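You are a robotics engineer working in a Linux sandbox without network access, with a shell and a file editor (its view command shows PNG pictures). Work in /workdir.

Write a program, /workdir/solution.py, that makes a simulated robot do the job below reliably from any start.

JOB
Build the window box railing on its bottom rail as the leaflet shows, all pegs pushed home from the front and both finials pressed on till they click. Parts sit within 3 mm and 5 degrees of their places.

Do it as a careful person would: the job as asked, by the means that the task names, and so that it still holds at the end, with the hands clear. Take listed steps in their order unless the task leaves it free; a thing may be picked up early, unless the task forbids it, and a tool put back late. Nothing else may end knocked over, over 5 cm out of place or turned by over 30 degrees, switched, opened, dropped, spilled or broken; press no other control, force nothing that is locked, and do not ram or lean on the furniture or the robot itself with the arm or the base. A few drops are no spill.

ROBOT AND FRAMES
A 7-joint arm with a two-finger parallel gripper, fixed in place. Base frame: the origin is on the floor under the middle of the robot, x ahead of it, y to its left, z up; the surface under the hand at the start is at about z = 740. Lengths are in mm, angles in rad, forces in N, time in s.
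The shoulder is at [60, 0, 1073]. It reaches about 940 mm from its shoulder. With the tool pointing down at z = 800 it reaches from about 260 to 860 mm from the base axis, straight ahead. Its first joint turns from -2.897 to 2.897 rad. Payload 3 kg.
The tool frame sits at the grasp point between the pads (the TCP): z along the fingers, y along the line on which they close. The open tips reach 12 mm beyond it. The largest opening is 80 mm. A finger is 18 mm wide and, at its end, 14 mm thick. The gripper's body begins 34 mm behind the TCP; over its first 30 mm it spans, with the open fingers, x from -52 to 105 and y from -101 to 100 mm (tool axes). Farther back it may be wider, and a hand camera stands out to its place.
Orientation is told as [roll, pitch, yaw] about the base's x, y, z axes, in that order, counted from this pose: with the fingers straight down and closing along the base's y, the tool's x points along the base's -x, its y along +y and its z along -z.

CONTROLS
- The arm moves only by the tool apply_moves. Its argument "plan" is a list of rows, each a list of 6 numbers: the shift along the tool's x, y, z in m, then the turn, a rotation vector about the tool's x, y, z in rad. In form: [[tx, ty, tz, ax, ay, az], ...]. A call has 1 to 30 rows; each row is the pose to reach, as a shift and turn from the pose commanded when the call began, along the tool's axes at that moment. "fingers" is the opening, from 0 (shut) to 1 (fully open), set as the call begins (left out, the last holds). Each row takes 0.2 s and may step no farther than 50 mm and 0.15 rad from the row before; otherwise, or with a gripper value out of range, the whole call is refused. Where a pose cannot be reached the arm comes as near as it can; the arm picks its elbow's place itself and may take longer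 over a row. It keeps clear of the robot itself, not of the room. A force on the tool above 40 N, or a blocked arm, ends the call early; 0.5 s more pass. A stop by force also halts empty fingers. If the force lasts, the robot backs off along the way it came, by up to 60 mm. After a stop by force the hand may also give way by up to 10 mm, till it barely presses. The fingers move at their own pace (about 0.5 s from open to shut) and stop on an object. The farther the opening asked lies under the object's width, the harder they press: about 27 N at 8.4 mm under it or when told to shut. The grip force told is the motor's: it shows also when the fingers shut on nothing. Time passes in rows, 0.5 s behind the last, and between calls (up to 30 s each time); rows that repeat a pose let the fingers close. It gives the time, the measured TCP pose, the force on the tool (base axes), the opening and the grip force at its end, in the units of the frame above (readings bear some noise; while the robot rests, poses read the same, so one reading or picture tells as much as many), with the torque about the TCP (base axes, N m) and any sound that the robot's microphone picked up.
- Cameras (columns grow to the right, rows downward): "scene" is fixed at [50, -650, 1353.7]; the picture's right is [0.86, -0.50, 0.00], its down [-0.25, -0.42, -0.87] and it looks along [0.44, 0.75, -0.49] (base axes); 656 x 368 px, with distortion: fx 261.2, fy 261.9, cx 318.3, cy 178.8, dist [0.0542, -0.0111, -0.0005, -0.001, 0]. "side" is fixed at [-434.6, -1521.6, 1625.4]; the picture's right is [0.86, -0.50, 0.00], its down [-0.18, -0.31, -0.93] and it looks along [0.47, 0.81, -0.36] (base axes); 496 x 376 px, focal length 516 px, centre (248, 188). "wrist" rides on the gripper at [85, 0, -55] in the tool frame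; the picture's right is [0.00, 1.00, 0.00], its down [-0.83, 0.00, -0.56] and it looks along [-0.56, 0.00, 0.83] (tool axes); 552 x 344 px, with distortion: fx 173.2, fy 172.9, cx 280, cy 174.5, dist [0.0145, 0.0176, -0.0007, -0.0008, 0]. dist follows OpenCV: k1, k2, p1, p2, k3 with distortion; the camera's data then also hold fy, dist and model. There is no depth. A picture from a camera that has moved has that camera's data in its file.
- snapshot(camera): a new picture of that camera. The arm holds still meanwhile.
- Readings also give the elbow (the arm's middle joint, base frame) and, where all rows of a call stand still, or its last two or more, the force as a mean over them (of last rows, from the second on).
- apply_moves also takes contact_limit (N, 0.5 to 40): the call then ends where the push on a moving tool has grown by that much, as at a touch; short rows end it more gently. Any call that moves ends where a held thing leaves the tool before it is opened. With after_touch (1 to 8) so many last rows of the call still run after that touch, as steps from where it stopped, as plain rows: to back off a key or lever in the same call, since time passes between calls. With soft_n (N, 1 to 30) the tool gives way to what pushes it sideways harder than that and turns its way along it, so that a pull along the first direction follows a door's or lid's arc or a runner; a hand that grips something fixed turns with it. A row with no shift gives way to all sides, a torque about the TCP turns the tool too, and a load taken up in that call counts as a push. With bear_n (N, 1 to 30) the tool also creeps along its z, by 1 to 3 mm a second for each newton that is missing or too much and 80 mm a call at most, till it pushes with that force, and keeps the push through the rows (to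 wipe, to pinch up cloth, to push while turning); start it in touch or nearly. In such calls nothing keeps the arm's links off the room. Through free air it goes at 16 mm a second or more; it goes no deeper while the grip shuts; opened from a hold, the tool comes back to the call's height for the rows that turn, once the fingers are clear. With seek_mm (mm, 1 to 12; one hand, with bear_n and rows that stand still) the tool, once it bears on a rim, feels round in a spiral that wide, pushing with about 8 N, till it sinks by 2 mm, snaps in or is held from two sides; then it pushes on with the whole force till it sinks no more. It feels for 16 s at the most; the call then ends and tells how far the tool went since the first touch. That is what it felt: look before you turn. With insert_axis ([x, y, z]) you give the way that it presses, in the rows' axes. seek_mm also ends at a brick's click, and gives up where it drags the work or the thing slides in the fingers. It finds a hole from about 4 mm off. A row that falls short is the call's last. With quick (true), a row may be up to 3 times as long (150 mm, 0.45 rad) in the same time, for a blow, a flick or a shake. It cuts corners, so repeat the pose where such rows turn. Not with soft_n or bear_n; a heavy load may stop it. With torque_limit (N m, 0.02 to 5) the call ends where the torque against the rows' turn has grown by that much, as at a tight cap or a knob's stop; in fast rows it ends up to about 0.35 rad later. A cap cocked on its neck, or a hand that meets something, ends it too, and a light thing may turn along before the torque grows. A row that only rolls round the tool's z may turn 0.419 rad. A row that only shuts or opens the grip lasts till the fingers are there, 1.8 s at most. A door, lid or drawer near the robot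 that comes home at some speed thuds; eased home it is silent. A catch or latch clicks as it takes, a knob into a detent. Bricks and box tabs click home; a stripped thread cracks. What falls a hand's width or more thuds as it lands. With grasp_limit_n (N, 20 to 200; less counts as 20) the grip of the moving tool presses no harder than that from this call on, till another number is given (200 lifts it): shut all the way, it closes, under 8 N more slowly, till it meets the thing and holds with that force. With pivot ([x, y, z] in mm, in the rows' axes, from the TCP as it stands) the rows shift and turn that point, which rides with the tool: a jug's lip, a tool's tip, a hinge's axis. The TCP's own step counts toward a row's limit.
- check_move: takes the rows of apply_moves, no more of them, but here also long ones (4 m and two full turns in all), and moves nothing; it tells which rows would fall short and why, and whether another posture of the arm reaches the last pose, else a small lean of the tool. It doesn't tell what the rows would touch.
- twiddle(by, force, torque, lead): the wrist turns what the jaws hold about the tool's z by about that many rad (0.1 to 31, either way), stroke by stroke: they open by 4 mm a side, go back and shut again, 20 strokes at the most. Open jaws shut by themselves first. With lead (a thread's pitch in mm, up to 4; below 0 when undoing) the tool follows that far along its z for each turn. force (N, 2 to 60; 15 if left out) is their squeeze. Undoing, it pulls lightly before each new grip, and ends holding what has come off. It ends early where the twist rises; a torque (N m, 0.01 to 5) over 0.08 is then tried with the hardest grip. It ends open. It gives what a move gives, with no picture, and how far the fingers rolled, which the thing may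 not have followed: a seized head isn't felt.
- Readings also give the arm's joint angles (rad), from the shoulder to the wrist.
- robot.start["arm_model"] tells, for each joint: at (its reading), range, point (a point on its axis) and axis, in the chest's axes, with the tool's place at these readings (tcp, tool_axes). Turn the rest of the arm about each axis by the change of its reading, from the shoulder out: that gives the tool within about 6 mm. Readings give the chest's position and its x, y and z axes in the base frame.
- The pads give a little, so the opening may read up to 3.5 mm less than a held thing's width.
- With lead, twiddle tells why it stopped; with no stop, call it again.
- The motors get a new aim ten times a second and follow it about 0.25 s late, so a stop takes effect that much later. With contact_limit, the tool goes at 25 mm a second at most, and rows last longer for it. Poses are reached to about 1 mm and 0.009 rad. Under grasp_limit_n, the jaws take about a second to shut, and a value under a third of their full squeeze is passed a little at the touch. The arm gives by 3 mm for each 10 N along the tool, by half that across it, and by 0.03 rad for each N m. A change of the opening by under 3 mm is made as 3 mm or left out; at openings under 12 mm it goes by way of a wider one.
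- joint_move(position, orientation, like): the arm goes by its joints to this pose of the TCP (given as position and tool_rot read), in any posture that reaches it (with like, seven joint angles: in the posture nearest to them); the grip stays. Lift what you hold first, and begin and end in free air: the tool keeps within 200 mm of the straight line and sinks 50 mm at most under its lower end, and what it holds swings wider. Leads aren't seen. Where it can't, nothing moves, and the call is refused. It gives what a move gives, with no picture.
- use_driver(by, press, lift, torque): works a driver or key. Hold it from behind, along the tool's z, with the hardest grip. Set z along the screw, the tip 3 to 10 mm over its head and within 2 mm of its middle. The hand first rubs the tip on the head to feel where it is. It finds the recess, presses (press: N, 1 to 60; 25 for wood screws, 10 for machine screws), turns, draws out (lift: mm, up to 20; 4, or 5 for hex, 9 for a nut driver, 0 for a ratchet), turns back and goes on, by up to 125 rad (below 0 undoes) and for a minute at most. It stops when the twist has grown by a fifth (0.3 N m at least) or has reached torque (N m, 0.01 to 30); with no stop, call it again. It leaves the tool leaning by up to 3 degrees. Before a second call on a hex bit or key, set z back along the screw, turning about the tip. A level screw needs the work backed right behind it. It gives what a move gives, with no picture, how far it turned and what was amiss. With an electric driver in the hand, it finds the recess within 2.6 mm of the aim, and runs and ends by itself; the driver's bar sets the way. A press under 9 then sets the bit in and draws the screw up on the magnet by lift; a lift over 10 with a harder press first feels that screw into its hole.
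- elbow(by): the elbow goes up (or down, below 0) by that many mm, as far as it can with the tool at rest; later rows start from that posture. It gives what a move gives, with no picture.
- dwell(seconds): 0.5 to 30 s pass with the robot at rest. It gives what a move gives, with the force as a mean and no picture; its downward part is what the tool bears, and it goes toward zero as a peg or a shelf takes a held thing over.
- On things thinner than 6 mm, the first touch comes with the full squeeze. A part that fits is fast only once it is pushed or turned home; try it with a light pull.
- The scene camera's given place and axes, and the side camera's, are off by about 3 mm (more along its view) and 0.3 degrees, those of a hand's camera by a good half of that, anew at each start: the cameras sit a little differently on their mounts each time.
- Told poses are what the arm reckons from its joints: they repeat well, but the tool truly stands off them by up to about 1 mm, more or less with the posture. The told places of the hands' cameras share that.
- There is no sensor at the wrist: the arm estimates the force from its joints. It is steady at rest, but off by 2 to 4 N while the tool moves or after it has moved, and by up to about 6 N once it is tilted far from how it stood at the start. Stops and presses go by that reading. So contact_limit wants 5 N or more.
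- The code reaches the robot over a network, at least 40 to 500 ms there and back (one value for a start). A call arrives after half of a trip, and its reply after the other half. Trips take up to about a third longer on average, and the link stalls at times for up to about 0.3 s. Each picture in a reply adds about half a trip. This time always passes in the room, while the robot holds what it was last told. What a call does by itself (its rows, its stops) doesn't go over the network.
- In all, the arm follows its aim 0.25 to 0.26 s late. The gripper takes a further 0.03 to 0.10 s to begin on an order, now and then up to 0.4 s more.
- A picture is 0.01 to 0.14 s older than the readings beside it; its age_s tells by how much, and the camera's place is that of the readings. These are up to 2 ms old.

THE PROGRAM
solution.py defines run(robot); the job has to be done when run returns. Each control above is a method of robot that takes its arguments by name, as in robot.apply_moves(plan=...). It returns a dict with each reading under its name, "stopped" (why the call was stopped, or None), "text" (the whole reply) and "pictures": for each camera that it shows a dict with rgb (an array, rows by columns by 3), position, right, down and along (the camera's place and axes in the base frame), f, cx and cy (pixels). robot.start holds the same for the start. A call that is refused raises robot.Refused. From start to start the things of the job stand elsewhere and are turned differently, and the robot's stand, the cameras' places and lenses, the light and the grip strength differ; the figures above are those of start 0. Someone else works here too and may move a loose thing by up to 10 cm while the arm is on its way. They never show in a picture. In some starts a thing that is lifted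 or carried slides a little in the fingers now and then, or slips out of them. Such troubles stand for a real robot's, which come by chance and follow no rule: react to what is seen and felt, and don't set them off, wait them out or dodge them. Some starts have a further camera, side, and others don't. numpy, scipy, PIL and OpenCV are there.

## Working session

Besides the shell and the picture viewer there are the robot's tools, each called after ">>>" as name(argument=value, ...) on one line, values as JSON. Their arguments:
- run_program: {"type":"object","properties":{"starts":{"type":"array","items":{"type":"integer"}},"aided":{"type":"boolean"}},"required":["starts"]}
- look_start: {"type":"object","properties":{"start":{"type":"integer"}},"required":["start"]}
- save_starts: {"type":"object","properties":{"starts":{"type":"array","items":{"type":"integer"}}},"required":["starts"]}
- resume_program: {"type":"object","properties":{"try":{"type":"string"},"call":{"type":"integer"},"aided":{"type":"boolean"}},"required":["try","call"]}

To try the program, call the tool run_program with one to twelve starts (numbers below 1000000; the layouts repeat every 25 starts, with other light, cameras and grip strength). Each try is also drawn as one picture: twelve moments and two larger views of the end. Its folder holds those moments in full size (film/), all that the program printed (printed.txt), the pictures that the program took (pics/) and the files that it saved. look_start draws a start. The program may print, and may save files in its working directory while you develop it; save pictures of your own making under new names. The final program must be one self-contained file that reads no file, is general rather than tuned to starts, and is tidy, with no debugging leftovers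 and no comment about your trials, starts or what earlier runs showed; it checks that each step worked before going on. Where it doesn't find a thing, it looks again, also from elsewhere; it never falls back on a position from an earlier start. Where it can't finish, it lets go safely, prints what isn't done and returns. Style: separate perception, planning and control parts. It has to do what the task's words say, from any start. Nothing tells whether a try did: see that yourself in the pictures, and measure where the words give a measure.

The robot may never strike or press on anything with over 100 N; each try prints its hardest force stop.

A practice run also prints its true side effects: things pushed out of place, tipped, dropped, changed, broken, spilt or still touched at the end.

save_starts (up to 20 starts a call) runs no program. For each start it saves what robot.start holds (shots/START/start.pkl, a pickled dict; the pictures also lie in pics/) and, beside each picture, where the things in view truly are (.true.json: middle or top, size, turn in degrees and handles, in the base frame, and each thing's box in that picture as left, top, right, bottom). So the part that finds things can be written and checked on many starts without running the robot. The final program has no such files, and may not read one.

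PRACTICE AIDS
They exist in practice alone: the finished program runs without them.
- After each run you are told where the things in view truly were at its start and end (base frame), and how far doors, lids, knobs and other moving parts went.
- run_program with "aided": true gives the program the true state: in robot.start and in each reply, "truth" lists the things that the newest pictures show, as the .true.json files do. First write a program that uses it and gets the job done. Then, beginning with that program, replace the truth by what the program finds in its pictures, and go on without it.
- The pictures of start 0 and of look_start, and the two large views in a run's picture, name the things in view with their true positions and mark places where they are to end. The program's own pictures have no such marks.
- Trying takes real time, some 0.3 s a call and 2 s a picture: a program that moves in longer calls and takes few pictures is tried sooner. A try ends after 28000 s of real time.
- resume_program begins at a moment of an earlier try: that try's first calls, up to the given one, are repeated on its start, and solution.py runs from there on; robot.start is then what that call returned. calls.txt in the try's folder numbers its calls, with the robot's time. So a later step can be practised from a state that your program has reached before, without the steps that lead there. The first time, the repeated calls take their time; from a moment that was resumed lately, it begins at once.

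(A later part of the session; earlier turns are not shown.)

```bash
cd /workdir && cat src/e_control.py; cat dev/probe.py dev/build.py dev/t_plan.py
```

```text
# ======================================================================================
# CONTROL
# ======================================================================================

BENCH_HEIGHT = 740.0

# Viewpoints: the point looked at, and the camera's distance, elevation and azimuth in degrees.
SURVEY = (((-60, 310, 0), 400, 75, 0), ((-80, 100, 0), 400, 65, 70), ((-60, -260, 0), 380, 68, 75),
          ((170, -320, 0), 390, 70, 55), ((130, -320, 0), 380, 65, 0), ((-130, -300, 0), 350, 85, 0),
          ((110, -330, 0), 390, 72, -65), ((-90, -200, 0), 390, 65, -70), ((-60, 0, 0), 360, 78, 0))
CLOSE_SEARCH = (((-200, 330, 0), 290, 80, 20), ((120, 330, 0), 380, 72, 0), ((60, 120, 0), 370, 86, -70),
                ((60, -120, 0), 370, 86, 70), ((-80, 130, 20), 290, 55, 0), ((-80, -110, 20), 290, 55, 0),
                ((-200, -120, 0), 290, 88, 0), ((-70, -330, 0), 250, 60, 20), ((-160, -340, 0), 260, 75, -50),
                ((170, -340, 0), 280, 80, 25))
INSPECTION = (((-20, -170, 150), 270, 35, 20), ((-20, 0, 140), 300, 40, 0), ((-20, 170, 150), 270, 40, 15))

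# Where to try when a part misses a mouth, in steps across and along the line the fingers close on.
HOPS = ((0, 0), (0, 0), (1, 0), (-1, 0), (0, 1), (0, -1), (1, 1), (-1, -1), (1, -1), (-1, 1),
        (2, 0), (-2, 0), (2, 1), (-2, -1), (2, -1), (-2, 1), (0, 2), (0, -2), (3, 0), (-3, 0))
TOUCH = 8.0          # the push that counts as a touch, in N
HOME = 2.0           # how far from its place a part may be found
ROUNDS = 14          # how many transfers and setbacks one seat may take


class Setback(Exception):
    """Something did not go as planned; the robot can look again and try anew."""


class Arm:
    """The robot's controls and readings, told in the bench's frame."""

    def __init__(self, robot):
        self.robot, self.reading = robot, robot.start
        self.frame, self.mount = np.eye(4), np.eye(4)
        self.aim = self.tool     # the pose that the arm was last told to hold
        self.clicks, self.tints = 0, []

    @property
    def tool(self):
        rotation = Rotation.from_euler("xyz", self.reading["tool_rot"]).as_matrix()
        return inverse(self.frame) @ pose(rotation, self.reading["position"]) @ TOOL_DOWN

    @property
    def joints(self):
        return np.array(self.reading["joint angles"])

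    @property
    def opening(self):
        return self.reading["gripper_width"]

    def reframe(self, frame):
        self.frame, self.aim = self.frame @ frame, inverse(frame) @ self.aim

    def command(self, control, **arguments):
        """Run a control; True if it ran to its end."""
        try:
            self.reading = control(**arguments)
        except self.robot.Refused as refusal:
            raise Setback(f"a move was refused: {refusal}") from None
        self.clicks += "click" in self.reading["text"]
        return not self.reading["stopped"]

    def slide(self, target, step, **limits):
        """Go straight to a pose in rows of a given length; True unless something stops the tool."""
        distance, angle = apart(self.aim, target)
        count = 1 + int(max(distance / step, angle / 0.12))
        for poses in np.array_split(between(self.aim, target, np.arange(1, count + 1) / count), 1 + count // 31):
            rows = to_twist(inverse(self.aim) @ poses) * np.repeat([1e-3, 1], 3)
            if not self.command(self.robot.apply_moves, plan=rows.tolist(), **limits):
                line = between(self.aim, poses[-1], np.linspace(0, 1, 400))
                distance, angle = apart(self.tool, line)
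                self.aim = line[np.argmin(distance + 30 * angle)] if distance.min() < 4 else self.tool
                return False
            self.aim = poses[-1]
        return True

    def go(self, target, step=30.0):
        """Go straight through free air."""
        if not self.slide(target, step) or apart(self.tool, target)[0] > 12:
            raise Setback(f"the arm was stopped: {self.reading['stopped']}")

    def line_up(self, target):
        """Go to a pose, and make up for it if the arm sags or has drifted."""
        self.go(target, 12.0)
        if apart(self.tool, target)[0] > 1.0:
            self.go(moved(self.aim, (target - self.tool)[:3, 3] * 0.8))

    def feel(self, target, way, force, step=3.0, beyond=0.0):
        """Go along a way till level with a pose, or till a push bars it; gives how far short the tool stops."""
        short = (target - self.tool)[:3, 3] @ way
        end = moved(self.aim, (short + beyond) * way)
        for attempt in range(6):
            arrived = self.slide(end, step, contact_limit=force)
            before, short = short, (target - self.tool)[:3, 3] @ way
            if arrived or short < 0.3 or (attempt and before - short < 0.8):
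                break
        return short

    def swing(self, tool, joints):
        """Go by the joints to a posture."""
        told = self.frame @ tool
        orientation = Rotation.from_matrix((told @ TOOL_DOWN)[:3, :3]).as_euler("xyz")
        arrived = self.command(self.robot.joint_move, position=told[:3, 3].tolist(),
                               orientation=orientation.tolist(), like=joints.tolist())
        self.aim = tool if arrived else self.tool
        if not arrived:
            raise Setback(f"the arm was stopped: {self.reading['stopped']}")

    def set_fingers(self, opening):
        self.command(self.robot.apply_moves, plan=[[0.0] * 6], fingers=float(np.clip(opening / WIDEST, 0, 1)))

    def view_of(self, picture):
        self.tints.append(colour_cast(picture["rgb"]))
        hand = [Body(HAND_BODY, self.tool)] + [Body(FINGER, jaw) for jaw in jaws(self.tool, self.opening)]
        view = View(picture, hand, np.median(self.tints[:12], 0))
        view.pose = inverse(self.frame) @ view.pose @ self.mount
        return view

    def look(self):
        return self.view_of(self.robot.snapshot(camera="wrist")["pictures"]["wrist"])


class Builder:
    """Carries out the leaflet's steps, checking each one."""

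    def __init__(self, robot):
        self.arm = Arm(robot)
        self.random = np.random.default_rng(1)
        self.scene = Scene(self.random)
        self.planner = None
        self.held, self.grip, self.width = None, None, 0.0
        self.filled = {}

    # ---- getting about

    def move_frame(self, bench, views=()):
        """Adopt a better pose of the bench, given in the present frame."""
        self.arm.reframe(bench)
        for view in views:
            view.reframe(bench)
        self.planner = Planner(Kinematics(self.arm.robot.start, self.arm.frame), self.scene.parts, self.random)

    def travel(self, tool, joints):
        """Take the hand, with what it holds, clear of everything to a pose in a posture near the one given."""
        arm = self.arm
        if self.planner.in_line(arm.joints, tool, joints):
            return arm.go(tool, 12.0)
        load = self.held and self.held.kind.boxes.at(self.grip)
        postures = self.planner.route(arm.joints, self.planner.posture(tool, joints), arm.opening, load, self.held)
        if postures is None:
            raise Setback("there is no free way for the arm")
        frames = self.planner.arm.forward(postures)
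        if apart(arm.tool, frames[0])[0] > 5:
            arm.go(frames[0])
        for frame, posture in zip(frames[1:], postures[1:]):
            arm.swing(frame, posture)
        arm.go(tool, 22.0)

    # ---- looking

    def views_from(self, viewpoints):
        """Pictures from those of some viewpoints that the empty hand can get to."""
        views = []
        for spot in viewpoints:
            if vantage := self.planner.vantage(*spot, self.arm.joints):
                with suppress(Setback):
                    self.travel(vantage.tool, vantage.joints)
                    if self.arm.opening < WIDEST - 5:
                        self.arm.set_fingers(WIDEST)
                    views.append(self.arm.look())
        if not views:
            raise Setback("the camera cannot get a view")
        return views

    def find_bench(self):
        """Find the bench, calibrate the wrist camera on it and find the things on it."""
        pictures = self.arm.robot.start["pictures"]
        views = [self.arm.view_of(pictures["wrist"]), View(pictures["scene"])]
        for _ in range(3):
            self.move_frame(locate_bench(views, BENCH_HEIGHT, self.random)[0])
            views = self.views_from(SURVEY)
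            found, _ = Backdrop(views, []).best_poses(np.eye(4)[None], *bench_pattern(self.random, 600, 12),
                                                      np.array([60, 60, 0, 0, 0, 0.12]), self.random)
            self.move_frame(found[0], views)
            bench, self.arm.mount, match = calibrate(views, FIXED)
            self.move_frame(bench)
            print("bench", match, to_twist(self.arm.frame), to_twist(self.arm.mount))
            if match > 0.55:
                return self.scene.update(views)
            for view in views:
                view.reframe(inverse(self.arm.frame))
            self.move_frame(inverse(self.arm.frame))
            self.arm.mount = np.eye(4)
        raise Setback("the bottom rail is not found")

    def survey(self, wanted=None):
        """Look over the whole bench, and more closely if a part of the wanted kind is not seen."""
        views = self.views_from(SURVEY)
        self.scene.update(views)
        if wanted and self.scene.missing(wanted):
            self.scene.update(views + self.views_from(CLOSE_SEARCH))
        self.filled = {seat: part for seat, part in self.filled.items() if part in self.scene.parts}

    def check(self, part, doubt=1.5):
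        """See where a part is: from where the hand stands or, failing that, from two more sides."""
        view = self.arm.look()
        if not self.scene.confirm(part, [view], doubt):
            print("doubt", likeness(part, [view], self.scene.bodies))
            spots = [(part.pose[:3, 3], 210, 55, azimuth) for azimuth in (-30, 30)]
            if not self.scene.confirm(part, self.views_from(spots), doubt):
                self.scene.parts.remove(part)
                raise Setback(f"the {part.kind.name} is not where it should be")

    # ---- handling

    def pick(self, transfer):
        """Take a part up; False if it lies otherwise than was planned for."""
        arm, part, hold, planned = self.arm, transfer.part, transfer.pick, transfer.part.pose
        grasp = inverse(planned) @ hold.tool
        arm.set_fingers(self.planner.opening(hold.tool, hold.width, part))
        self.travel(hold.tool @ shift(z=-STAND_OFF), hold.joints)
        view = arm.look()
        if not self.scene.confirm(part, [view]):
            print("doubt", likeness(part, [view], self.scene.bodies))
            self.scene.parts.remove(part)
            raise Setback(f"the {part.kind.name} is not where it was")
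        if part.kind is POST:
            self.scene.tell_ends(part, view)
        print("confirm", to_twist(inverse(planned) @ part.pose), likeness(part, [view], self.scene.bodies))
        distance, angle = apart(planned, part.pose)
        if distance > 4 or angle > 0.1:
            return False
        tool = part.pose @ grasp
        arm.line_up(tool @ shift(z=-26))
        if arm.feel(tool, tool[:3, 2], TOUCH) > 2.5:
            self.let_go(arm.opening)
            raise Setback(f"the fingers met something at the {part.kind.name}")
        arm.set_fingers(0)
        if -4 < arm.opening - hold.width < 2:
            grasp = grasp @ from_twist(to_twist(inverse(tool) @ arm.tool) * [1, 0, 1, 0, 1, 0])
        elif transfer.seat is None and 6 < arm.opening < hold.width:
            grasp = settled_grasp(part.kind, grasp, arm.opening)
        else:
            self.let_go(max(hold.width, arm.opening) + 8)
            raise Setback(f"the fingers missed the {part.kind.name}")
        self.held, self.grip, self.width = part, inverse(grasp), arm.opening + 0.7
        arm.go(moved(arm.aim, transfer.lift), 8.0)
        return True

    def let_go(self, opening):
        """Open the fingers and draw them back."""
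        self.arm.set_fingers(opening)
        self.held = None
        self.arm.go(self.arm.aim @ shift(z=-STAND_OFF), 10.0)

    def check_grip(self):
        """See how the held part sits in the fingers now; gives how far it has shifted."""
        arm, part = self.arm, self.held
        if arm.opening < min(self.width / 2, self.width - 5):
            raise Setback(f"the {part.kind.name} has slipped out")
        part.pose, before = arm.tool @ self.grip, self.grip
        view = arm.look()
        self.scene.in_hand(part, arm.tool, view)
        self.grip = inverse(arm.tool) @ part.pose
        print("grip", to_twist(self.grip @ inverse(before)), likeness(part, [view], self.scene.bodies))
        return np.linalg.norm(place(self.grip, part.shape.vertices) - place(before, part.shape.vertices), axis=1).max()

    def bring(self, seat, joints):
        """Carry the held part to the mouth of a seat; gives the pose that the part is to be let go at."""
        for _ in range(4):
            put = self.planner.put(self.held, self.grip, self.width, seat, joints)
            if put is None:
                break
            goal, joints = put.tool @ self.grip, put.joints
            self.travel(moved(put.tool, seat.travel), put.joints)
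            if self.check_grip() < 4:
                return goal
        raise Setback(f"the {self.held.kind.name} cannot be put in with this grip")

    def put(self, seat, joints):
        """Put the held part in a seat, feeling for the mouth, and see that it stays."""
        arm, part = self.arm, self.held
        goal, stroke = self.bring(seat, joints), seat.depth - seat.short
        across = unit(cross(arm.tool[:3, 1], seat.way))
        for hop in HOPS if stroke else HOPS[:1]:
            tool = moved(goal, seat.catch * (hop[0] * across + hop[1] * cross(seat.way, across))) @ inverse(self.grip)
            arm.line_up(moved(tool, seat.travel))
            short = arm.feel(tool, seat.way, TOUCH, beyond=0.0 if seat.short else 3.0)
            if 1.5 < short < stroke - 2.5:
                short = arm.feel(tool, seat.way, seat.force, beyond=0.0 if seat.short else 3.0)
            print("put", hop, round(short, 1))
            if short < max(5.0, 0.4 * stroke):
                break
            arm.go(moved(arm.aim, seat.travel + short * seat.way), 8.0)
            self.check_grip()
        else:
            raise Setback(f"the {part.kind.name} does not go in")
        part.pose = moved(goal, -max(short, 0) * seat.way) if stroke else arm.tool @ self.grip
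        self.let_go(self.planner.opening(arm.tool, self.width, part))
        self.check(part)
        print("placed", to_twist(inverse(goal) @ part.pose))

    def set_down(self):
        """Put the held part on a free spot."""
        plan = self.planner.set_down(self.held, self.grip, self.width, self.arm.joints)
        if plan is None:
            raise Setback(f"there is no place for the {self.held.kind.name}")
        self.put(plan[0], plan[1].joints)

    def press(self, part, seat):
        """Press a part home with the shut fingertips."""
        arm, gap = self.arm, max(seat.misfit(part)[0], 0.0)
        home = Seat(moved(seat.pose, (part.pose - seat.pose)[:3, 3] + gap * seat.way), seat.way, hover=8.0)
        hold = self.planner.press(part, home, gap, arm.joints)
        if hold is None:
            raise Setback(f"the {part.kind.name} cannot be pressed")
        start = moved(hold.tool, -(gap + home.hover) * seat.way)
        arm.set_fingers(0)
        self.travel(start @ shift(z=-20), hold.joints)
        arm.line_up(start)
        for force in (10, 20, 30, 38):
            short = arm.feel(hold.tool, seat.way, force, 2.0, beyond=8.0)
            print("press", force, round(short, 1), arm.clicks)
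        part.pose = moved(part.pose, (gap - max(short, 0)) * seat.way)
        arm.go(moved(arm.aim, -home.hover * seat.way), 8.0)
        arm.go(arm.aim @ shift(z=-STAND_OFF), 15.0)
        arm.set_fingers(40)
        self.check(part)
        print("pressed", seat.misfit(part))

    def recover(self, kind):
        """Get the hand free after a setback, and look again."""
        for _ in range(3):
            if self.held and self.arm.opening < min(self.width / 2, self.width - 5):
                self.scene.parts.remove(self.held)
                self.held = None
            if self.held:
                with suppress(Setback):
                    self.check_grip()
                    self.set_down()
        if self.held:
            raise Setback(f"the {self.held.kind.name} cannot be set down")
        self.survey(kind)

    # ---- the job

    def advance(self, kind, seat):
        """Do the next thing toward filling a seat."""
        part = next((part for part in self.scene.parts if part.kind is kind and seat.holds(part)), None)
        if part:
            if seat.fast or seat.misfit(part)[0] > HOME:
                self.press(part, seat)
            if seat.misfit(part)[0] < HOME + 1:
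                part.built, self.filled[seat] = True, part
            return
        transfer = self.planner.next_transfer(kind, seat)
        if transfer is None:
            raise Setback(f"no {kind.name} can be brought in")
        print("transfer", transfer.part.kind.name, transfer.part.pose[:3, 3], transfer.seat and transfer.seat.pose[:3, 3], round(transfer.cost, 1))
        hold = transfer.pick
        try:
            if self.pick(transfer):
                hold = transfer.put or hold
                self.check_grip()
                self.put(transfer.seat, hold.joints) if transfer.seat else self.set_down()
        except Setback:
            self.planner.shunned.append(hold.tool)
            raise

    def fill(self, kind, seat):
        for _ in range(ROUNDS):
            if seat in self.filled:
                return
            try:
                self.advance(kind, seat)
            except Setback as setback:
                print("SETBACK", setback)
                self.recover(kind)
        if seat not in self.filled:
            raise Setback(f"the {kind.name} could not be put in its place")

    def build(self):
        self.find_bench()
        for name, kind, seats in STEPS:
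            for seat in seats:
                self.fill(kind, seat)
        views = self.views_from(INSPECTION)
        for seat, part in self.filled.items():
            ok = self.scene.confirm(part, views, 1.0)
            print("final", part.kind.name, ok, seat.misfit(part), likeness(part, views, self.scene.bodies))


def run(robot):
    Builder(robot).build()




# ---- dev probe
import builtins,pickle,time,traceback,os
np.set_printoptions(precision=3,suppress=True,linewidth=250)
_LOG=open('log.txt','w'); _T0=time.time(); _N=[0,0]
def print(*a): builtins.print(*[round(float(x),2) if isinstance(x,(float,np.floating)) else tuple(round(float(y),2) for y in x) if isinstance(x,tuple) else x for x in a],file=_LOG,flush=True)
class _Proxy:
    def __init__(s,r): s._r=r; s.start=r.start; s.Refused=r.Refused
    def __getattr__(s,n):
        def f(**k):
            _N[0]+=1
            try: r=getattr(s._r,n)(**k)
            except s._r.Refused as e: print('  #',_N[0],n,'REFUSED',str(e)[:300]); raise
            if n=='snapshot':
                b=s.b; c=k['camera']; p=dict(r['pictures'][c]); cv2.imwrite(f's{_N[0]:04d}.jpg',p.pop('rgb')[:,:,::-1],[1,96,cv2.IMWRITE_JPEG_SAMPLING_FACTOR,cv2.IMWRITE_JPEG_SAMPLING_FACTOR_444])
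                pickle.dump(dict(pic=p,cam=c,reading={a:v for a,v in b.arm.reading.items() if a!='pictures'},frame=b.arm.frame,mount=b.arm.mount,truth=r.get('truth'),parts=[(q.kind.name,q.pose,q.built,q is b.held) for q in b.scene.parts]),open(f's{_N[0]:04d}.pkl','wb'))
                print('  #',_N[0],'snap')
            else:
                ex={a:v for a,v in r.items() if a not in('stopped','text','time','position','tool_rot','force','ft_torque','gripper_width','gripper_force','joint angles','elbow','chest position','chest axes','pictures','truth') and 'joints allow' not in a and 'stopped' not in a and 'mean' not in a}
                print('  #',_N[0],n[:5],r['time'],{a:(len(v) if a=='plan' else round(v,2)) for a,v in k.items() if a not in('position','orientation','like')},place(inverse(s.b.arm.frame),r['position']).round(1),'F',(np.array(r['force'])@s.b.arm.frame[:3,:3]).round(),'w',r['gripper_width'],('dq',np.abs(np.array(r['joint angles'])-k['like']).max().round(2)) [1] if 'like' in k else '',(r['stopped'] or '').replace('the force on the tool changed by as much as was asked; the commanded pose now lies on the ro','CONTACT')[:110].split('CONTACT')[0],ex or '')
            return r
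        return f
_upd=Scene.update
def _update(self,views):
    _upd(self,views); _N[1]+=1
    print('UPDATE',[(p.kind.name[:4],p.pose[:3,3].round().astype(int).tolist()) for p in self.parts if not p.built],'missing',[k.name for k in KINDS if self.missing(k)])
    if _N[1]==1: pickle.dump((_P.b.arm.frame,[(p.kind.name,p.pose) for p in self.parts]),open('lay.pkl','wb'))
Scene.update=_update
def run(robot):
    global _P
    _P=_Proxy(robot); b=_P.b=Builder(_P)
    try: MAIN(b)
    except Exception: print(traceback.format_exc()); builtins.print(traceback.format_exc()[-300:])
    print('END',round(time.time()-_T0),'cpu',round(time.process_time()))
import sys,glob
s=''.join(open(f).read() for f in sorted(glob.glob('/workdir/src/*.py')))
mode=sys.argv[1] if len(sys.argv)>1 else 'dev'
if mode!='final':
    s="import os\nos.environ['OMP_NUM_THREADS']=os.environ['OPENBLAS_NUM_THREADS']='1'\n"+s+open('/workdir/dev/probe.py').read()
    s+={'dev':'def MAIN(b): b.build()\n','survey':'def MAIN(b): b.find_bench()\n'}.get(mode) or open(mode).read()
open('/workdir/solution.py','w').write(s.rstrip('\n')+'\n')
import os; os.environ['OMP_NUM_THREADS']='1'
from lib import *
from S import *
import time
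def tilt(T): return int(np.degrees(np.arccos(-T[2,2])))
def setup(s):
    G,ps=pickle.load(open(f'/workdir/dev/lay{s}.pkl','rb')); K={k.name:k for k in KINDS+(LEAFLET,)}; parts=[Part(K[n].shape,p,K[n]) for n,p in ps]
    d=pickle.load(open(f'/workdir/shots/{s}/start.pkl','rb')); return parts,Planner(Kinematics(d,G),parts,np.random.default_rng(0)),np.array(d['joint angles'])
ii=lambda v:','.join(str(int(round(x))) for x in v)
if __name__=='__main__':
 for s in map(int,sys.argv[1:]):
    parts,P,q=setup(s); o=f'== {s}'; t0=time.time()
    for name,kind,seats in STEPS:
      for seat in seats:
        for it in range(6):
            t=time.time(); x=P.next_transfer(kind,seat)
            if not x: o+=f'\n  FAIL {name} {[(ii(p.pose[:3,3]),len(P.picks(p)[0])) for p in parts if p.kind is kind and not p.built]}'; break
            g=Grasps(inverse(x.part.pose)@x.pick.tool,x.pick.width,0); back=shift(z=-STAND_OFF)
            if x.seat is None:
                o+=f'\n  rough {x.part.kind.name} w{g.width} tilt {tilt(x.pick.tool)}'; g.tool=settled_grasp(x.part.kind,g.tool,15.3 if x.part.kind is PEG else g.width-1); x.seat,x.put=P.set_down(x.part,inverse(g.tool),g.width,x.pick.joints)
                if x.part.kind is POST: x.seat=P.stations(x.part,5,True)[0]
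            a=P.arm.solve(np.array([x.pick.tool@back,moved(x.pick.tool,x.lift),moved(x.put.tool,x.seat.travel),x.put.tool@back]),np.array([x.pick.joints]*2+[x.put.joints]*2),8)[0]
            r0=P.route(q,a[0],g.width+8); r=P.route(a[1],a[2],g.width,x.part.kind.boxes.at(inverse(g.tool)),x.part); q=a[3]; bad=['to']*(r0 is None)+['carry']*(r is None)
            was=x.part.pose; x.part.pose=x.seat.backed(x.seat.short)
            if x.seat is seat and seat.fast:
                h=P.press(x.part,seat,seat.short,q)
                if not h: bad.append('press')
                else:
                    T=moved(h.tool,-(seat.short+seat.hover)*seat.way); qq=P.posture(T,h.joints)
                    if P.route(q,qq,0) is None: bad.append('topress')
                    q=P.posture(T@back,qq)
            if kind is POST or x.cost>4.5 or bad or x.seat is not seat or time.time()-t>8: o+=f"\n  {x.part.kind.name} {ii(was[:3,3])} > {ii(x.seat.pose[:3,3])} c{x.cost:.1f} tilt {tilt(x.pick.tool)},{tilt(x.put.tool)} {time.time()-t:.0f}s {'BAD '+str(bad) if bad else ''}"
            x.part.pose=x.seat.pose
            if x.seat is seat: x.part.built=True; break
    print(o,'| total',round(time.time()-t0),flush=True)
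```

```bash
cd /workdir && cat src/c_perception.py | head -330
```

```text
# ======================================================================================
# PERCEPTION
# ======================================================================================

# How each material looks under neutral light: its tint (red less green, green less blue) at some
# levels of brightness, the spread of that tint, and the mean and spread of its brightness.
COLOURS = {
    OTHER: ({0: (3, 2), 255: (1, 2)}, (13, 14), (110, 70)),
    GREEN: ({0: (-8, 9), 25: (-17, 15), 55: (-22, 15), 120: (-27, 13)}, (4.5, 4.5), (60, 32)),
    BROWN: ({0: (10, 0), 24: (25, 20), 55: (39, 33), 110: (41, 19)}, (6, 8), (52, 27)),
    TAN: ({10: (13, 12), 35: (16, 33), 80: (22, 39), 200: (29, 50)}, (5, 6.5), (105, 52)),
    RED: ({0: (18, 0), 38: (77, 10), 60: (104, 10), 110: (116, 1)}, (15, 6), (50, 32)),
    CREAM: ({40: (8, 17), 220: (6, 22)}, (4, 4), (135, 58)),
    BLACK: ({0: (0, 0), 40: (-2, -4)}, (4.5, 5), (10, 15)),
    PAPER: ({0: (4, 4), 220: (0, 3)}, (4.5, 4.5), (180, 60)),
}
MOST_GAIN = 3.0
EDGE_NOISE, SWELLING = 0.6, 0.3
EDGE_WORTH = 20.0


def colour_mixtures():
    """The share of each pure colour in the look of each material: shade, holes and print."""
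    shares = 0.9 * np.eye(HAND + 1, len(COLOURS))
    shares[:, [OTHER, BLACK]] += 0.06, 0.04
    shares[PAPER, [PAPER, BROWN, TAN, RED]] = 0.65, 0.12, 0.08, 0.05
    shares[OTHER, [OTHER, PAPER, TAN, BROWN]] = 0.55, 0.2, 0.1, 0.05
    return shares


def colour_cast(rgb):
    """The tint that a camera gives to white and grey things."""
    pixels = np.asarray(rgb, np.float32).reshape(-1, 3)
    tints = -np.diff(pixels)
    pale = (abs(pixels[:, 1] - 180) < 60) & (abs(tints) < 26).all(1)
    return np.median(tints[pale], 0) if pale.any() else np.zeros(2)


def material_likelihoods(rgb, tint):
    """For each material, how well it accounts for each pixel's colour (log likelihood)."""
    pixels = rgb.reshape(-1, 3)
    brightness = pixels.mean(1)
    tints = -np.diff(pixels).T - np.outer(tint, np.minimum(brightness / 100, 1))
    pure = []
    for knots, spreads, (mean, spread) in map(COLOURS.get, sorted(COLOURS)):
        errors = [(seen - np.interp(brightness, list(knots), levels)) / width
                  for seen, levels, width in zip(tints, zip(*knots.values()), spreads)]
        pure.append(np.exp(-0.5 * np.square(errors + [(brightness - mean) / spread]).sum(0)) / (np.prod(spreads) * spread))
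    return np.log(colour_mixtures() @ np.array(pure) + 1e-8).astype(np.float32)


@dataclass(eq=False)
class Body:
    """A shape at a pose."""
    shape: Shape
    pose: np.ndarray


@dataclass(eq=False)
class Part(Body):
    """A part of the kit, where it is believed to be."""
    kind: Kind
    built: bool = False


FIXED = [Body(shape, np.eye(4)) for shape in FIXTURES]


@lru_cache
def pixel_rays(size, focal, centre, distortion):
    """The ray through each pixel of a camera, in its own axes and scaled to a depth of one."""
    pixels = np.stack(np.meshgrid(*map(np.arange, size)), -1).reshape(-1, 1, 2)
    flat = cv2.undistortPointsIter((pixels - np.array(centre)) / focal, np.eye(3), np.array(distortion),
                                   None, None, (3, 30, 1e-6))
    return np.c_[flat[:, 0], np.ones(len(flat))]


class View:
    """One picture with its camera; hand lists the bodies of the gripper that hide a part of it."""

    def __init__(self, picture, hand=(), tint=None):
        self.rgb = np.asarray(picture["rgb"], np.float32)
        self.size = self.rgb.shape[1::-1]
        self.focal = picture["f"], picture.get("fy", picture["f"])
        self.centre = picture["cx"] - 0.5, picture["cy"] - 0.5
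        self.distortion = tuple(map(float, picture.get("dist", np.zeros(5))))
        axes = np.array([picture["right"], picture["down"], picture["along"]]).T
        self.pose = pose(Rotation.from_matrix(axes).as_matrix(), picture["position"])
        self.hand = list(hand)
        self.likelihood = material_likelihoods(self.rgb, colour_cast(self.rgb) if tint is None else tint)

    @property
    def eye(self):
        return self.pose[:3, 3]

    def reframe(self, frame):
        """Tell the camera's place in another frame, given that frame's pose in the present one."""
        for item in [self] + self.hand:
            item.pose = inverse(frame) @ item.pose

    def project(self, points):
        """Pixels and depths of points."""
        local = (points - self.eye) @ self.pose[:3, :3]
        depth = local[..., 2]
        x, y = (np.clip(local[..., k] / np.maximum(depth, 1e-3), -4, 4) for k in (0, 1))
        k1, k2, p1, p2, k3 = self.distortion
        r2 = np.minimum(x * x + y * y, 4.5)
        gain = 1 + r2 * (k1 + r2 * (k2 + r2 * k3)) + 2 * (p1 * y + p2 * x)
        return np.stack([x * gain + p2 * r2, y * gain + p1 * r2], -1) * self.focal + self.centre, depth

    def rays(self, numbers=slice(None)):
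        """The rays through the pixels with these numbers."""
        return pixel_rays(self.size, self.focal, self.centre, self.distortion)[numbers] @ self.pose[:3, :3].T

    def holds(self, pixels, border=0):
        x, y = pixels[..., 0], pixels[..., 1]
        return (x >= border) & (y >= border) & (x <= self.size[0] - 1 - border) & (y <= self.size[1] - 1 - border)

    def pixels_round(self, body):
        """The numbers of the pixels in a box that holds all of the body's picture."""
        pixels, depth = self.project(place(body.pose, body.shape.bounds.points))
        if depth.max() < 20:
            return np.zeros(0, int)
        pixels = pixels[depth >= 20]
        low = np.clip(pixels.min(0) - 12, 0, self.size).astype(int)
        high = np.clip(pixels.max(0) + 12, 0, self.size).astype(int)
        return (np.arange(low[1], high[1])[:, None] * self.size[0] + np.arange(low[0], high[0])).ravel()

    def gain(self, numbers, material, instead_of):
        """How much better one material accounts for these pixels than another."""
        gain = self.likelihood[material, numbers] - self.likelihood[instead_of, numbers]
        return np.clip(gain, -MOST_GAIN, MOST_GAIN)


def cast(bodies, eye, rays):
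    """What each ray meets first: its depth, its material and the number of its body."""
    depth = np.full(len(rays), np.inf)
    material, number = np.full(len(rays), OTHER), np.full(len(rays), -1)
    for k, body in enumerate(bodies):
        axes = body.pose[:3, :3]
        reach, stuff = body.shape.hit((eye - body.pose[:3, 3]) @ axes, rays @ axes)
        nearer = reach < depth
        depth[nearer], material[nearer], number[nearer] = reach[nearer], stuff[nearer], k
    return depth, material, number


def visible_edges(view, body, bodies):
    """The edge samples of a body that the view shows, with what lies on either side."""
    points, tangents, outward, kind, material = body.shape.edges(place(inverse(body.pose), view.eye))
    points = place(body.pose, points)
    tangents, outward = tangents @ body.pose[:3, :3].T, outward @ body.pose[:3, :3].T
    pixels, depth = view.project(points)
    across = unit(cross(points - view.eye, tangents))
    across *= np.sign((across * outward).sum(1))[:, None]
    along = view.project(points + 0.1 * tangents)[0] - pixels
    normals = unit(along[:, ::-1] * [1, -1])
    normals *= np.sign((normals * (view.project(points + 0.1 * across)[0] - pixels)).sum(1))[:, None]
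    keep = np.flatnonzero((depth > 20) & view.holds(pixels, 6)
                          & (np.linalg.norm(along, axis=1) * depth > 0.03 * view.focal[0]))
    rays = (points[keep] - view.eye) / depth[keep, None]
    step = across[keep] * 2.2 / view.focal[0]
    scene = [body] + [other for other in bodies if other is not body] + view.hand
    reach, stuff, number = (a.reshape(3, -1) for a in cast(scene, view.eye, np.vstack([rays - step, rays, rays + step])))
    hidden = (reach[1] < depth[keep] - 2.5) | ((number > 0) & (reach < depth[keep] - 8)).any(0) | (stuff == HAND).any(0)
    hidden |= (kind[keep] != RIM) & (reach[2] < depth[keep] - 8)
    keep, beyond = keep[~hidden], stuff[2][~hidden]
    return dict(index=keep, points=points[keep], pixels=pixels[keep], normals=normals[keep], kind=kind[keep],
                material=material[keep], beyond=beyond, depth=depth[keep])


def find_edges(view, edges, reach):
    """For each edge sample, how many pixels outward the picture shows it, and how surely."""
    steps = np.arange(-reach - 3, reach + 3.1, 0.5)
    normals = edges["normals"][:, None]
    line = edges["pixels"][:, None] + steps[:, None] * normals
    sideways = normals[..., ::-1] * [1, -1]
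    colour = sum(cv2.remap(view.rgb, (line + k * sideways).astype(np.float32), None, cv2.INTER_CUBIC,
                           borderMode=cv2.BORDER_REPLICATE) for k in (-0.8, 0, 0.8)) / 3
    slope = ndimage.gaussian_filter1d(colour, 1.2, axis=1, order=1) * 2
    strength = np.linalg.norm(slope, axis=2)
    strength[edges["kind"] == RIM] *= slope[edges["kind"] == RIM].sum(2) < 0
    peak = (strength >= np.roll(strength, 1, 1)) & (strength > np.roll(strength, -1, 1)) & (abs(steps) <= reach)
    best = (peak * strength * np.exp(-(steps / reach) ** 2)).argmax(1)
    rows = np.arange(len(best))
    before, top, after = (strength[rows, best + k] for k in (-1, 0, 1))
    offset = steps[best] + 0.25 * (after - before) / np.maximum(2 * top - before - after, 1e-6)
    return offset, peak[rows, best] * np.clip((top - 2.5) / 10, 0, 1)


def edge_equations(view, body, bodies, reach):
    """Weighted linear equations for the twist of a body, in its own frame, that fits its edges.

    A seventh unknown is how many pixels its outline looks swollen. Also gives the share of its edge samples that already lie on an edge of the picture.
    """
    edges = visible_edges(view, body, bodies)
    if not len(edges["points"]):
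        return np.zeros((0, 7)), np.zeros(0), np.zeros(0)
    offset, sure = find_edges(view, edges, reach)
    points, axes = edges["points"], body.pose[:3, :3]
    slope = np.stack([((view.project(points + 0.1 * axis)[0] - edges["pixels"]) * edges["normals"]).sum(1) / 0.1
                      for axis in axes.T], 1)
    rows = np.c_[slope, cross(place(inverse(body.pose), points), slope), edges["kind"] == OUTLINE]
    weight = np.sqrt(sure / (1 + (offset / (0.3 * reach)) ** 2)) / EDGE_NOISE
    return rows * weight[:, None], offset * weight, sure * np.exp(-(offset / (0.6 * reach)) ** 2)


def twist_map(frame):
    """The matrix that tells a twist given in a frame as a twist in that frame's parent."""
    axes = frame[:3, :3]
    return np.block([[axes, cross(frame[:3, 3], axes.T).T], [np.zeros((3, 3)), axes]])


def fit(body, views, bodies, spread=(8.0, 8.0, 8.0, 0.2, 0.2, 0.2), frame=None, reaches=(4, 3, 2, 2, 1.5)):
    """Move a body onto its edges in the views, and tell how well each edge sample then matches.

    spread is the doubt about its pose beforehand, as a twist in the given frame (or its own).
    """
    first = body.pose
    prior = twist_map(np.eye(4) if frame is None else inverse(frame) @ first) / np.array(spread)[:, None]
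    for reach in reaches:
        rows, offsets, match = map(np.concatenate, zip(*(edge_equations(view, body, bodies, reach) for view in views)))
        offsets = np.r_[offsets, -prior @ to_twist(inverse(first) @ body.pose), 0]
        system = np.vstack([rows, linalg.block_diag(prior, 1 / SWELLING)])
        body.pose = body.pose @ from_twist(np.linalg.lstsq(system, offsets, rcond=None)[0][:6])
    return match


def shown_pixels(view, body, bodies):
    """The numbers of the pixels that show a body, with its material and what lies behind it there."""
    numbers = view.pixels_round(body)
    depth, material, _ = cast([body], view.eye, view.rays(numbers))
    numbers, depth, material = (a[np.isfinite(depth)] for a in (numbers, depth, material))
    behind, backdrop, _ = cast([other for other in bodies if other is not body] + view.hand, view.eye, view.rays(numbers))
    shown = (depth < behind) & (backdrop != HAND)
    return numbers[shown], material[shown], backdrop[shown]


def support(body, views, bodies, most=MOST_GAIN):
    """How much better the views' colours are accounted for with the body than without it."""
    return sum(np.minimum(view.gain(*shown_pixels(view, body, bodies)), most).sum() for view in views)


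class Backdrop:
    """What the known bodies account for in some views, to score guesses at further things."""

    def __init__(self, views, bodies):
        self.views = views
        self.layers = [cast(list(bodies) + view.hand, view.eye, view.rays())[:2] for view in views]

    def add(self, body):
        for view, (depth, material) in zip(self.views, self.layers):
            numbers = view.pixels_round(body)
            reach, stuff, _ = cast([body], view.eye, view.rays(numbers))
            nearer = reach < depth[numbers]
            depth[numbers[nearer]], material[numbers[nearer]] = reach[nearer], stuff[nearer]

    def gain(self, points, materials):
        """The gain from having these materials at these points: a mean over the views that show each."""
        total, count = 0, 1.5
        for view, (depth, backdrop) in zip(self.views, self.layers):
            pixels, distance = view.project(points)
            shown = view.holds(pixels) & (distance > 20)
            numbers = ((pixels[..., 1] + 0.5).astype(int) * view.size[0] + (pixels[..., 0] + 0.5).astype(int)) * shown
            behind = backdrop[numbers]
            shown &= (distance < depth[numbers]) & (behind != HAND)
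            total = total + shown * view.gain(numbers, materials, behind)
            count = count + (shown & (behind != materials))
        return total / count

    def score(self, guesses, points, materials):
        placed = points @ np.swapaxes(guesses[..., :3, :3], -1, -2) + guesses[..., None, :3, 3]
        return self.gain(placed, materials).mean(-1)

    def best_poses(self, guesses, points, materials, spread, random):
        """Breed guesses at a pose, in ever fewer families, till the points in their materials gain the most."""
        families = guesses[:, None]
        for scale, count in zip(np.geomspace(1, 0.15, 20), np.geomspace(120, 3, 20).astype(int)):
            scores = self.score(families, points, materials)
            order = np.argsort(-scores.max(1))[:count]
            best = families[order, scores.argmax(1)[order]]
            size = len(best), min(720 // count, 70), 6
            twists = random.normal(size=size) * spread * scale * random.random(size) ** 3
            twists[:, 0] = 0
            families = best[:, None] @ from_twist(twists.reshape(-1, 6)).reshape(*size[:2], 4, 4)
        return best, scores.max(1)[order]


def random_yaws(random, count):
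    return turn(np.outer(random.uniform(-np.pi, np.pi, count), Z))


def locate_bench(views, height, random):
    """A first guess at the bench's pose, from the colours of what is fixed on it, and its score."""
    points, materials = bench_pattern(random, 330, 200)
    guesses = random_yaws(random, 30000)
    bearing = np.arctan2(guesses[:, 1, 0], guesses[:, 0, 0]) + random.uniform(-0.9, 0.9, len(guesses))
    distance = random.uniform(400, 850, len(guesses))
    guesses[:, :3, 3] = np.c_[distance * np.cos(bearing), distance * np.sin(bearing), np.full(len(guesses), height)]
    backdrop = Backdrop(views, [])
    scores = np.concatenate([backdrop.score(batch, points[::3], materials[::3]) for batch in np.array_split(guesses, 10)])
    found, scores = backdrop.best_poses(guesses[np.argsort(-scores)[:1000]], points, materials,
                                        np.array([150, 150, 0, 0, 0, 0.4]), random)
    return found[0], scores[0]


def bench_pattern(random, count, margin):
    """Points on top of the bench and its fixtures, with their materials: as many of each material.

    They lie within a margin of a change of colour.
    """
    spots = np.stack(np.meshgrid(*map(np.arange, BENCH_LOW - 9, BENCH_HIGH - 80, (3, 3)), [0.0]), -1)[:, :, 0]
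    eye = np.array([0.0, 0.0, 1e5])
    depth, material, _ = cast(FIXED + [Body(LEAFLET.shape, LEAFLET_PLACE)] * (margin > 50), eye, spots.reshape(-1, 3) - eye)
    colours, width = material.reshape(spots.shape[:2]), 1 + 2 * int(margin / 3)
    near = (ndimage.maximum_filter(colours, width) != ndimage.minimum_filter(colours, width)).ravel()
    chosen = np.concatenate([random.choice(np.flatnonzero(near & (material == stuff)), share * count // 9)
                             for stuff, share in ((GREEN, 3), (BROWN, 2), (TAN, 2), (PAPER, 1), (BLACK, 1))
                             if stuff in material])
    return eye + depth[chosen, None] * (spots.reshape(-1, 3)[chosen] - eye), material[chosen]


def calibrate(views, bodies, mount=np.eye(4)):
    """Fit the views to the landmarks' edges: where the bench is, and how the camera sits on the hand.

    Each view is corrected in place. Gives the bench's pose in the frame that the views had, the
    camera's offset from its told pose, and the share of edge samples that match.
    """
    told = [view.pose @ inverse(mount) for view in views]
    spread = np.r_[30, 30, 10, 0.002, 0.002, 0.1, [1.5] * 3, [0.004] * 3, ([0.3] * 3 + [0.001] * 3) * len(views)]
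    twists = np.zeros((2 + len(views), 6))
```

```bash
cd /workdir && cat src/c_perception.py | tail -n +331
```

```text
    twists[1] = to_twist(mount)
    for reach in (7, 5, 4, 3, 2, 2, 1.5, 1.5):
        system, offsets, matches = [np.diag(1 / spread)], [-twists.ravel() / spread], []
        for (k, view), landmark in itertools.product(enumerate(views), FIXED[:len(LANDMARKS)]):
            rows, offset, match = edge_equations(view, landmark, bodies, reach)
            block = np.zeros((len(rows), 2 + len(views), 6))
            block[:, 0] = rows[:, :6]
            block[:, 1] = block[:, 2 + k] = -rows[:, :6] @ twist_map(view.pose)
            system.append(block.reshape(len(rows), spread.size))
            offsets.append(offset)
            matches.append(match)
        twists += np.linalg.lstsq(np.vstack(system), np.concatenate(offsets), rcond=None)[0].reshape(-1, 6)
        bench, mount, *errors = from_twist(twists)
        for view, first, error in zip(views, told, errors):
            view.pose = inverse(bench) @ first @ mount @ error
    for body in (body for view in views for body in view.hand):
        body.pose = inverse(bench) @ body.pose
    return bench, mount, np.concatenate(matches).mean()


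def skin_points(shape, random, count=70):
    """Points just under a shape's surface, more of them toward its ends, with their materials."""
    low, high = shape.vertices.min(0), shape.vertices.max(0)
    shares = np.where(high - low > 100, random.beta(0.5, 0.5, (90 * count, 3)), random.random((90 * count, 3)))
    points = low + shares * (high - low)
    distances = np.array([solid.distance(points) for solid in shape.solids])
    skin = np.flatnonzero(abs(distances.min(0) + 1.5) < 1.2)[:count]
    return points[skin], np.array([solid.material for solid in shape.solids])[distances.argmin(0)[skin]]


def merit(body, guess, views, bodies, reach=2.5):
    """How well the colours and edges in the views bear out a body at a pose."""
    others = [other for other in bodies if other is not body]
    body = Body(body.shape, guess)
    match = np.concatenate([edge_equations(view, body, others, reach)[2] for view in views])
    return support(body, views, others, most=1.0) + EDGE_WORTH * (match - 0.35).sum()


def settle(part, views, bodies, guesses=None):
    """Fit a part to the views, trying the poses that look much like the best of some guesses.

    Edges alone would not turn it end for end, slide it along its length or roll it over.
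    """
    def fitted(guess):
        part.pose = guess
        fit(part, views, bodies)
        return part.pose

    def best(choices, reach=2.5):
        return max(choices, key=lambda guess: merit(part, guess, views, bodies, reach))

    found, results = best([fitted(guess) for guess in ([part.pose] if guesses is None else guesses)]), []
    ends = found, found @ part.kind.end_for_end
    for guess in [end for end in ends if end[2, 2] > -0.75] or ends:
        for changes in part.kind.lookalikes:
            guess = fitted(best(guess @ changes))
        results.append(fitted(guess))
    part.pose = best(results, 1.5)


def search(kind, backdrop, bodies, random):
    """The likeliest part of a kind among what the backdrop leaves unexplained."""
    points, materials = skin_points(kind.shape, random)
    spots = np.mgrid[-320:330:9, -470:490:9, 5:100:11].reshape(3, -1).T.astype(float)
    gain = backdrop.gain(spots, kind.shape.solids[0].material)
    seeds = spots[random.choice(np.argsort(-gain)[:kind.shape.vertices.std(0).max().astype(int) * 12], 3000)]
    guesses = random_yaws(random, len(seeds)) @ np.array(kind.rests)[random.integers(len(kind.rests), size=len(seeds))]
    guesses[:, :3, 3] = seeds - (guesses[:, :3, :3] @ random.choice(points, len(seeds))[..., None])[..., 0]
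    lowest = (guesses[:, 2, :3] @ kind.shape.vertices.T).min(1)
    guesses[:, 2, 3] = np.where(random.random(len(seeds)) < 0.5, -lowest, np.maximum(guesses[:, 2, 3], -lowest))
    size = np.linalg.norm(points, axis=1).max()
    spread = np.repeat([10 + size / 4, 0.1 + 30 / size], 3)
    found, _ = backdrop.best_poses(guesses, points, materials, spread, random)
    part = Part(kind.shape, found[0], kind)
    settle(part, backdrop.views, bodies, found)
    return part


def usual_places(kind):
    """For each place that is made for a kind of part, the poses that it may have there."""
    places = [[seat.backed(distance) for distance in np.arange(0, seat.short + 1, 4)] for seat in SEATS[kind]]
    return places + [[frame] for frame in TRAY_PLACES if kind is PEG]


def likeliest(kind, guesses, views, bodies):
    """A part at the best of some poses that are each nearly right or quite wrong."""
    part = Part(kind.shape, guesses[0], kind)
    part.pose = max(guesses, key=lambda guess: merit(part, guess, views, bodies))
    fit(part, views, bodies, (1.5, 1.5, 1.5, 0.02, 0.02, 0.02), reaches=(2, 2, 1.5))
    return part


def boards_in_rack(backdrop, bodies):
    """The boards that stand in the rack, told by the colours of their tops."""
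    boards = []
    for x, y in RACK_SLOTS:
        frame = shift(x, y, RACK_FLOOR + 78)
        top = place(frame, np.mgrid[0:1, -16:17:4, 62:75:4].reshape(3, -1).T)
        gains = [backdrop.gain(top, kind.shape.solids[0].material).mean() for kind in (HEART, FIR)]
        if max(gains) > 0.6:
            kind = (HEART, FIR)[np.argmax(gains)]
            boards.append(Part(kind.shape, frame, kind))
    for board in boards:
        fit(board, backdrop.views, bodies + boards, (2.0, 2.0, 0.5, 0.02, 0.04, 0.03), reaches=(2, 1.5))
    return boards


def find_leaflet(backdrop, bodies, random):
    """The leaflet, which stands somewhere behind the rail."""
    level = np.array([1.0, 1.0, 0.0, 0.0, 0.0, 0.003])
    guesses = LEAFLET_PLACE @ from_twist(random.normal(size=(1000, 6)) * 60 * level)
    found, _ = backdrop.best_poses(guesses, *skin_points(LEAFLET.shape, random, 200), 60 * level, random)
    leaflet = Part(LEAFLET.shape, found[0], LEAFLET)
    fit(leaflet, backdrop.views, bodies, 20 * level + 1e-4, reaches=(7, 5, 4, 3, 2, 2))
    return leaflet


def likeness(body, views, bodies):
    """How well the views bear out a body: by colour and by edges (1 each at best), and on how many pixels."""
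    gains, area = [], 0
    for view in views:
        numbers, material, _ = shown_pixels(view, body, bodies)
        inner = np.isin(numbers[:, None] + np.add.outer([-1, 1], [-view.size[0], view.size[0]]).ravel(), numbers).all(1)
        gains.append(np.minimum(view.gain(numbers[inner], material[inner], OTHER), 1.0))
        area += len(numbers)
    gains = np.concatenate(gains)
    match = np.concatenate([edge_equations(view, body, bodies, 2.5)[2] for view in views])
    return gains.sum() / (len(gains) + 1), match.sum() / (len(match) + 1), area


class Scene:
    """What is believed about the loose things on the bench."""

    def __init__(self, random):
        self.parts, self.random = [], random

    @property
    def bodies(self):
        return FIXED + self.parts

    def missing(self, kind):
        return kind.count - sum(part.kind is kind for part in self.parts)

    def update(self, views):
        """Forget what is no longer where it was, fit the rest anew and search for what is missing."""
        for part in self.parts:
            if part.kind is not LEAFLET:
                fit(part, views, self.bodies, (0.5, 0.5, 0.5, 0.01, 0.01, 0.01), reaches=(3, 2, 1.5))
        self.parts[:] = [part for part in self.parts if part.kind is not LEAFLET and not self.doubts(part, views)]
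        backdrop, found = Backdrop(views, self.bodies), []

        def adopt(part):
            self.parts.append(part)
            backdrop.add(part)

        adopt(find_leaflet(backdrop, self.bodies, self.random))
        for board in boards_in_rack(backdrop, self.bodies):
            if self.missing(board.kind) and self.vacant(board.pose):
                adopt(board)
        for kind in KINDS:
            for guesses in usual_places(kind):
                if self.missing(kind) and self.vacant(guesses[0]):
                    part = likeliest(kind, guesses, views, self.bodies)
                    if self.believable(part, views, strictly=True):
                        adopt(part)
            for _ in range(self.missing(kind) + 2):
                if self.missing(kind) and self.believable(part := search(kind, backdrop, self.bodies, self.random), views):
                    adopt(part)
                    found.append(part)
        for part in found if len(found) > 1 else ():
            if part.kind is not PEG:
                settle(part, views, self.bodies)

    def vacant(self, frame):
        return all(np.linalg.norm((frame - part.pose)[:3, 3]) > 12 for part in self.parts)

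    def doubts(self, part, views):
        colour, edges, area = likeness(part, views, self.bodies)
        return area > 250 and colour + edges < (0.3 if part.built else 0.9)

    def believable(self, part, views, strictly=False):
        colour, edges, area = likeness(part, views, self.bodies)
        return (colour > 0.5 + 0.2 * strictly and edges > (0.6 if strictly or part.kind is PEG else 0.4)
                and support(part, views, self.bodies) > max(300, area) and part.pose[1, 3] < 465)

    def confirm(self, part, views, doubt=1.5):
        """Fit a part to views from close by; False where they do not bear it out."""
        before = part.pose
        fit(part, views, self.bodies, np.repeat([doubt, doubt / 50], 3), reaches=(5, 4, 3, 2, 1.5))
        colour, edges, _ = likeness(part, views, self.bodies)
        if colour > 0.2 and edges > 0.45 and colour + edges > 1.05:
            return True
        part.pose = before
        return False

    def tell_ends(self, post, view):
        """Make sure, from close by, which way round a post lies."""
        rivals = [post.pose @ flip @ roll for flip in (np.eye(4), POST.end_for_end) for roll in turns_about(Z, 4)[:2]]
        post.pose = max(rivals, key=lambda guess: merit(post, guess, [view], self.bodies, 1.5))

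    def in_hand(self, part, tool, view, width):
        """Fit a held part, which can sink and turn only in the plane of the pads."""
        believed, down = part.pose, -tool[2, :3]
        pads = tool @ shift(z=4) @ turn(np.arctan2(down[0], down[2]) * Y)
        spread = np.array([PEN[0] if width < 25 else 3.0, 0.6, 4.0, 0.005, 0.1, 0.005])
        fit(part, [view], self.bodies, (0.2, 0.6, 0.2, 0.005, 0.003, 0.005), pads, (3, 2, 1.5))
        near = part.pose
        twists = np.mgrid[0:1, 0:1, -6:15:0.5, 0:1, -0.5:0.5:0.004, 0:1].reshape(6, -1).T
        guesses = pads @ from_twist(twists) @ inverse(pads) @ near
        sizes = np.linalg.norm(twists / spread, axis=1)
        scores = midline_gains(part, guesses, tool, view, self.bodies) - PEN[1] * sizes
        part.pose = guesses[scores.argmax()]
        mid = part.pose
        fit(part, [view], self.bodies, spread * PEN[2], pads, (4, 3, 2, 1.5))
        self.info = scores.max() - scores[sizes.argmin()], near, mid, part.pose


def midline_gains(part, guesses, tool, view, bodies):
    """For guesses at a held part's pose, how well its ends agree with the colours midway between the fingers."""
    def bearings(points):
        local = (points - view.eye) @ tool[:3, :3]
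        return np.arctan2(-local[..., 0], local[..., 2])

    fan = np.arange(-0.3, 1.5, 0.003)
    rays = np.c_[-np.sin(fan), 0 * fan, np.cos(fan)] @ tool[:3, :3].T
    reach, material, _ = cast([part], view.eye, rays)
    met = np.isfinite(reach)
    reach, material = np.interp(fan, fan[met], reach[met]), part.shape.solids[0].material
    behind, backdrop, _ = cast([body for body in bodies if body is not part] + view.hand[:1], view.eye, rays)
    points = view.eye + rays * reach[:, None]
    points -= np.outer((points - part.pose[:3, 3]) @ tool[:3, 1], tool[:3, 1])
    pixels = view.project(points + np.outer([-1, 0, 1], tool[:3, 1])[:, None])[0]
    shown = view.holds(pixels) & (reach < behind) & (backdrop != HAND)
    numbers = (np.rint(pixels) @ [1, view.size[0]]).astype(int) * shown
    likelihood = view.likelihood[:, numbers]
    own = sorted({solid.material for solid in part.shape.solids})
    gains = likelihood[own].max(0) - np.delete(likelihood, own, 0).max(0)
    gains = np.clip(gains, -1.5, 1.5) * shown * ~np.isin(backdrop, own)
    ends = bearings(part.shape.vertices @ guesses[:, :3, :3].transpose(0, 2, 1) + guesses[:, None, :3, 3])
    total = np.cumsum(gains.mean(0))
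    return np.interp(ends.max(1), fan, total) - np.interp(ends.min(1), fan, total)


PEN = [0.7, 3, 0.3]
```

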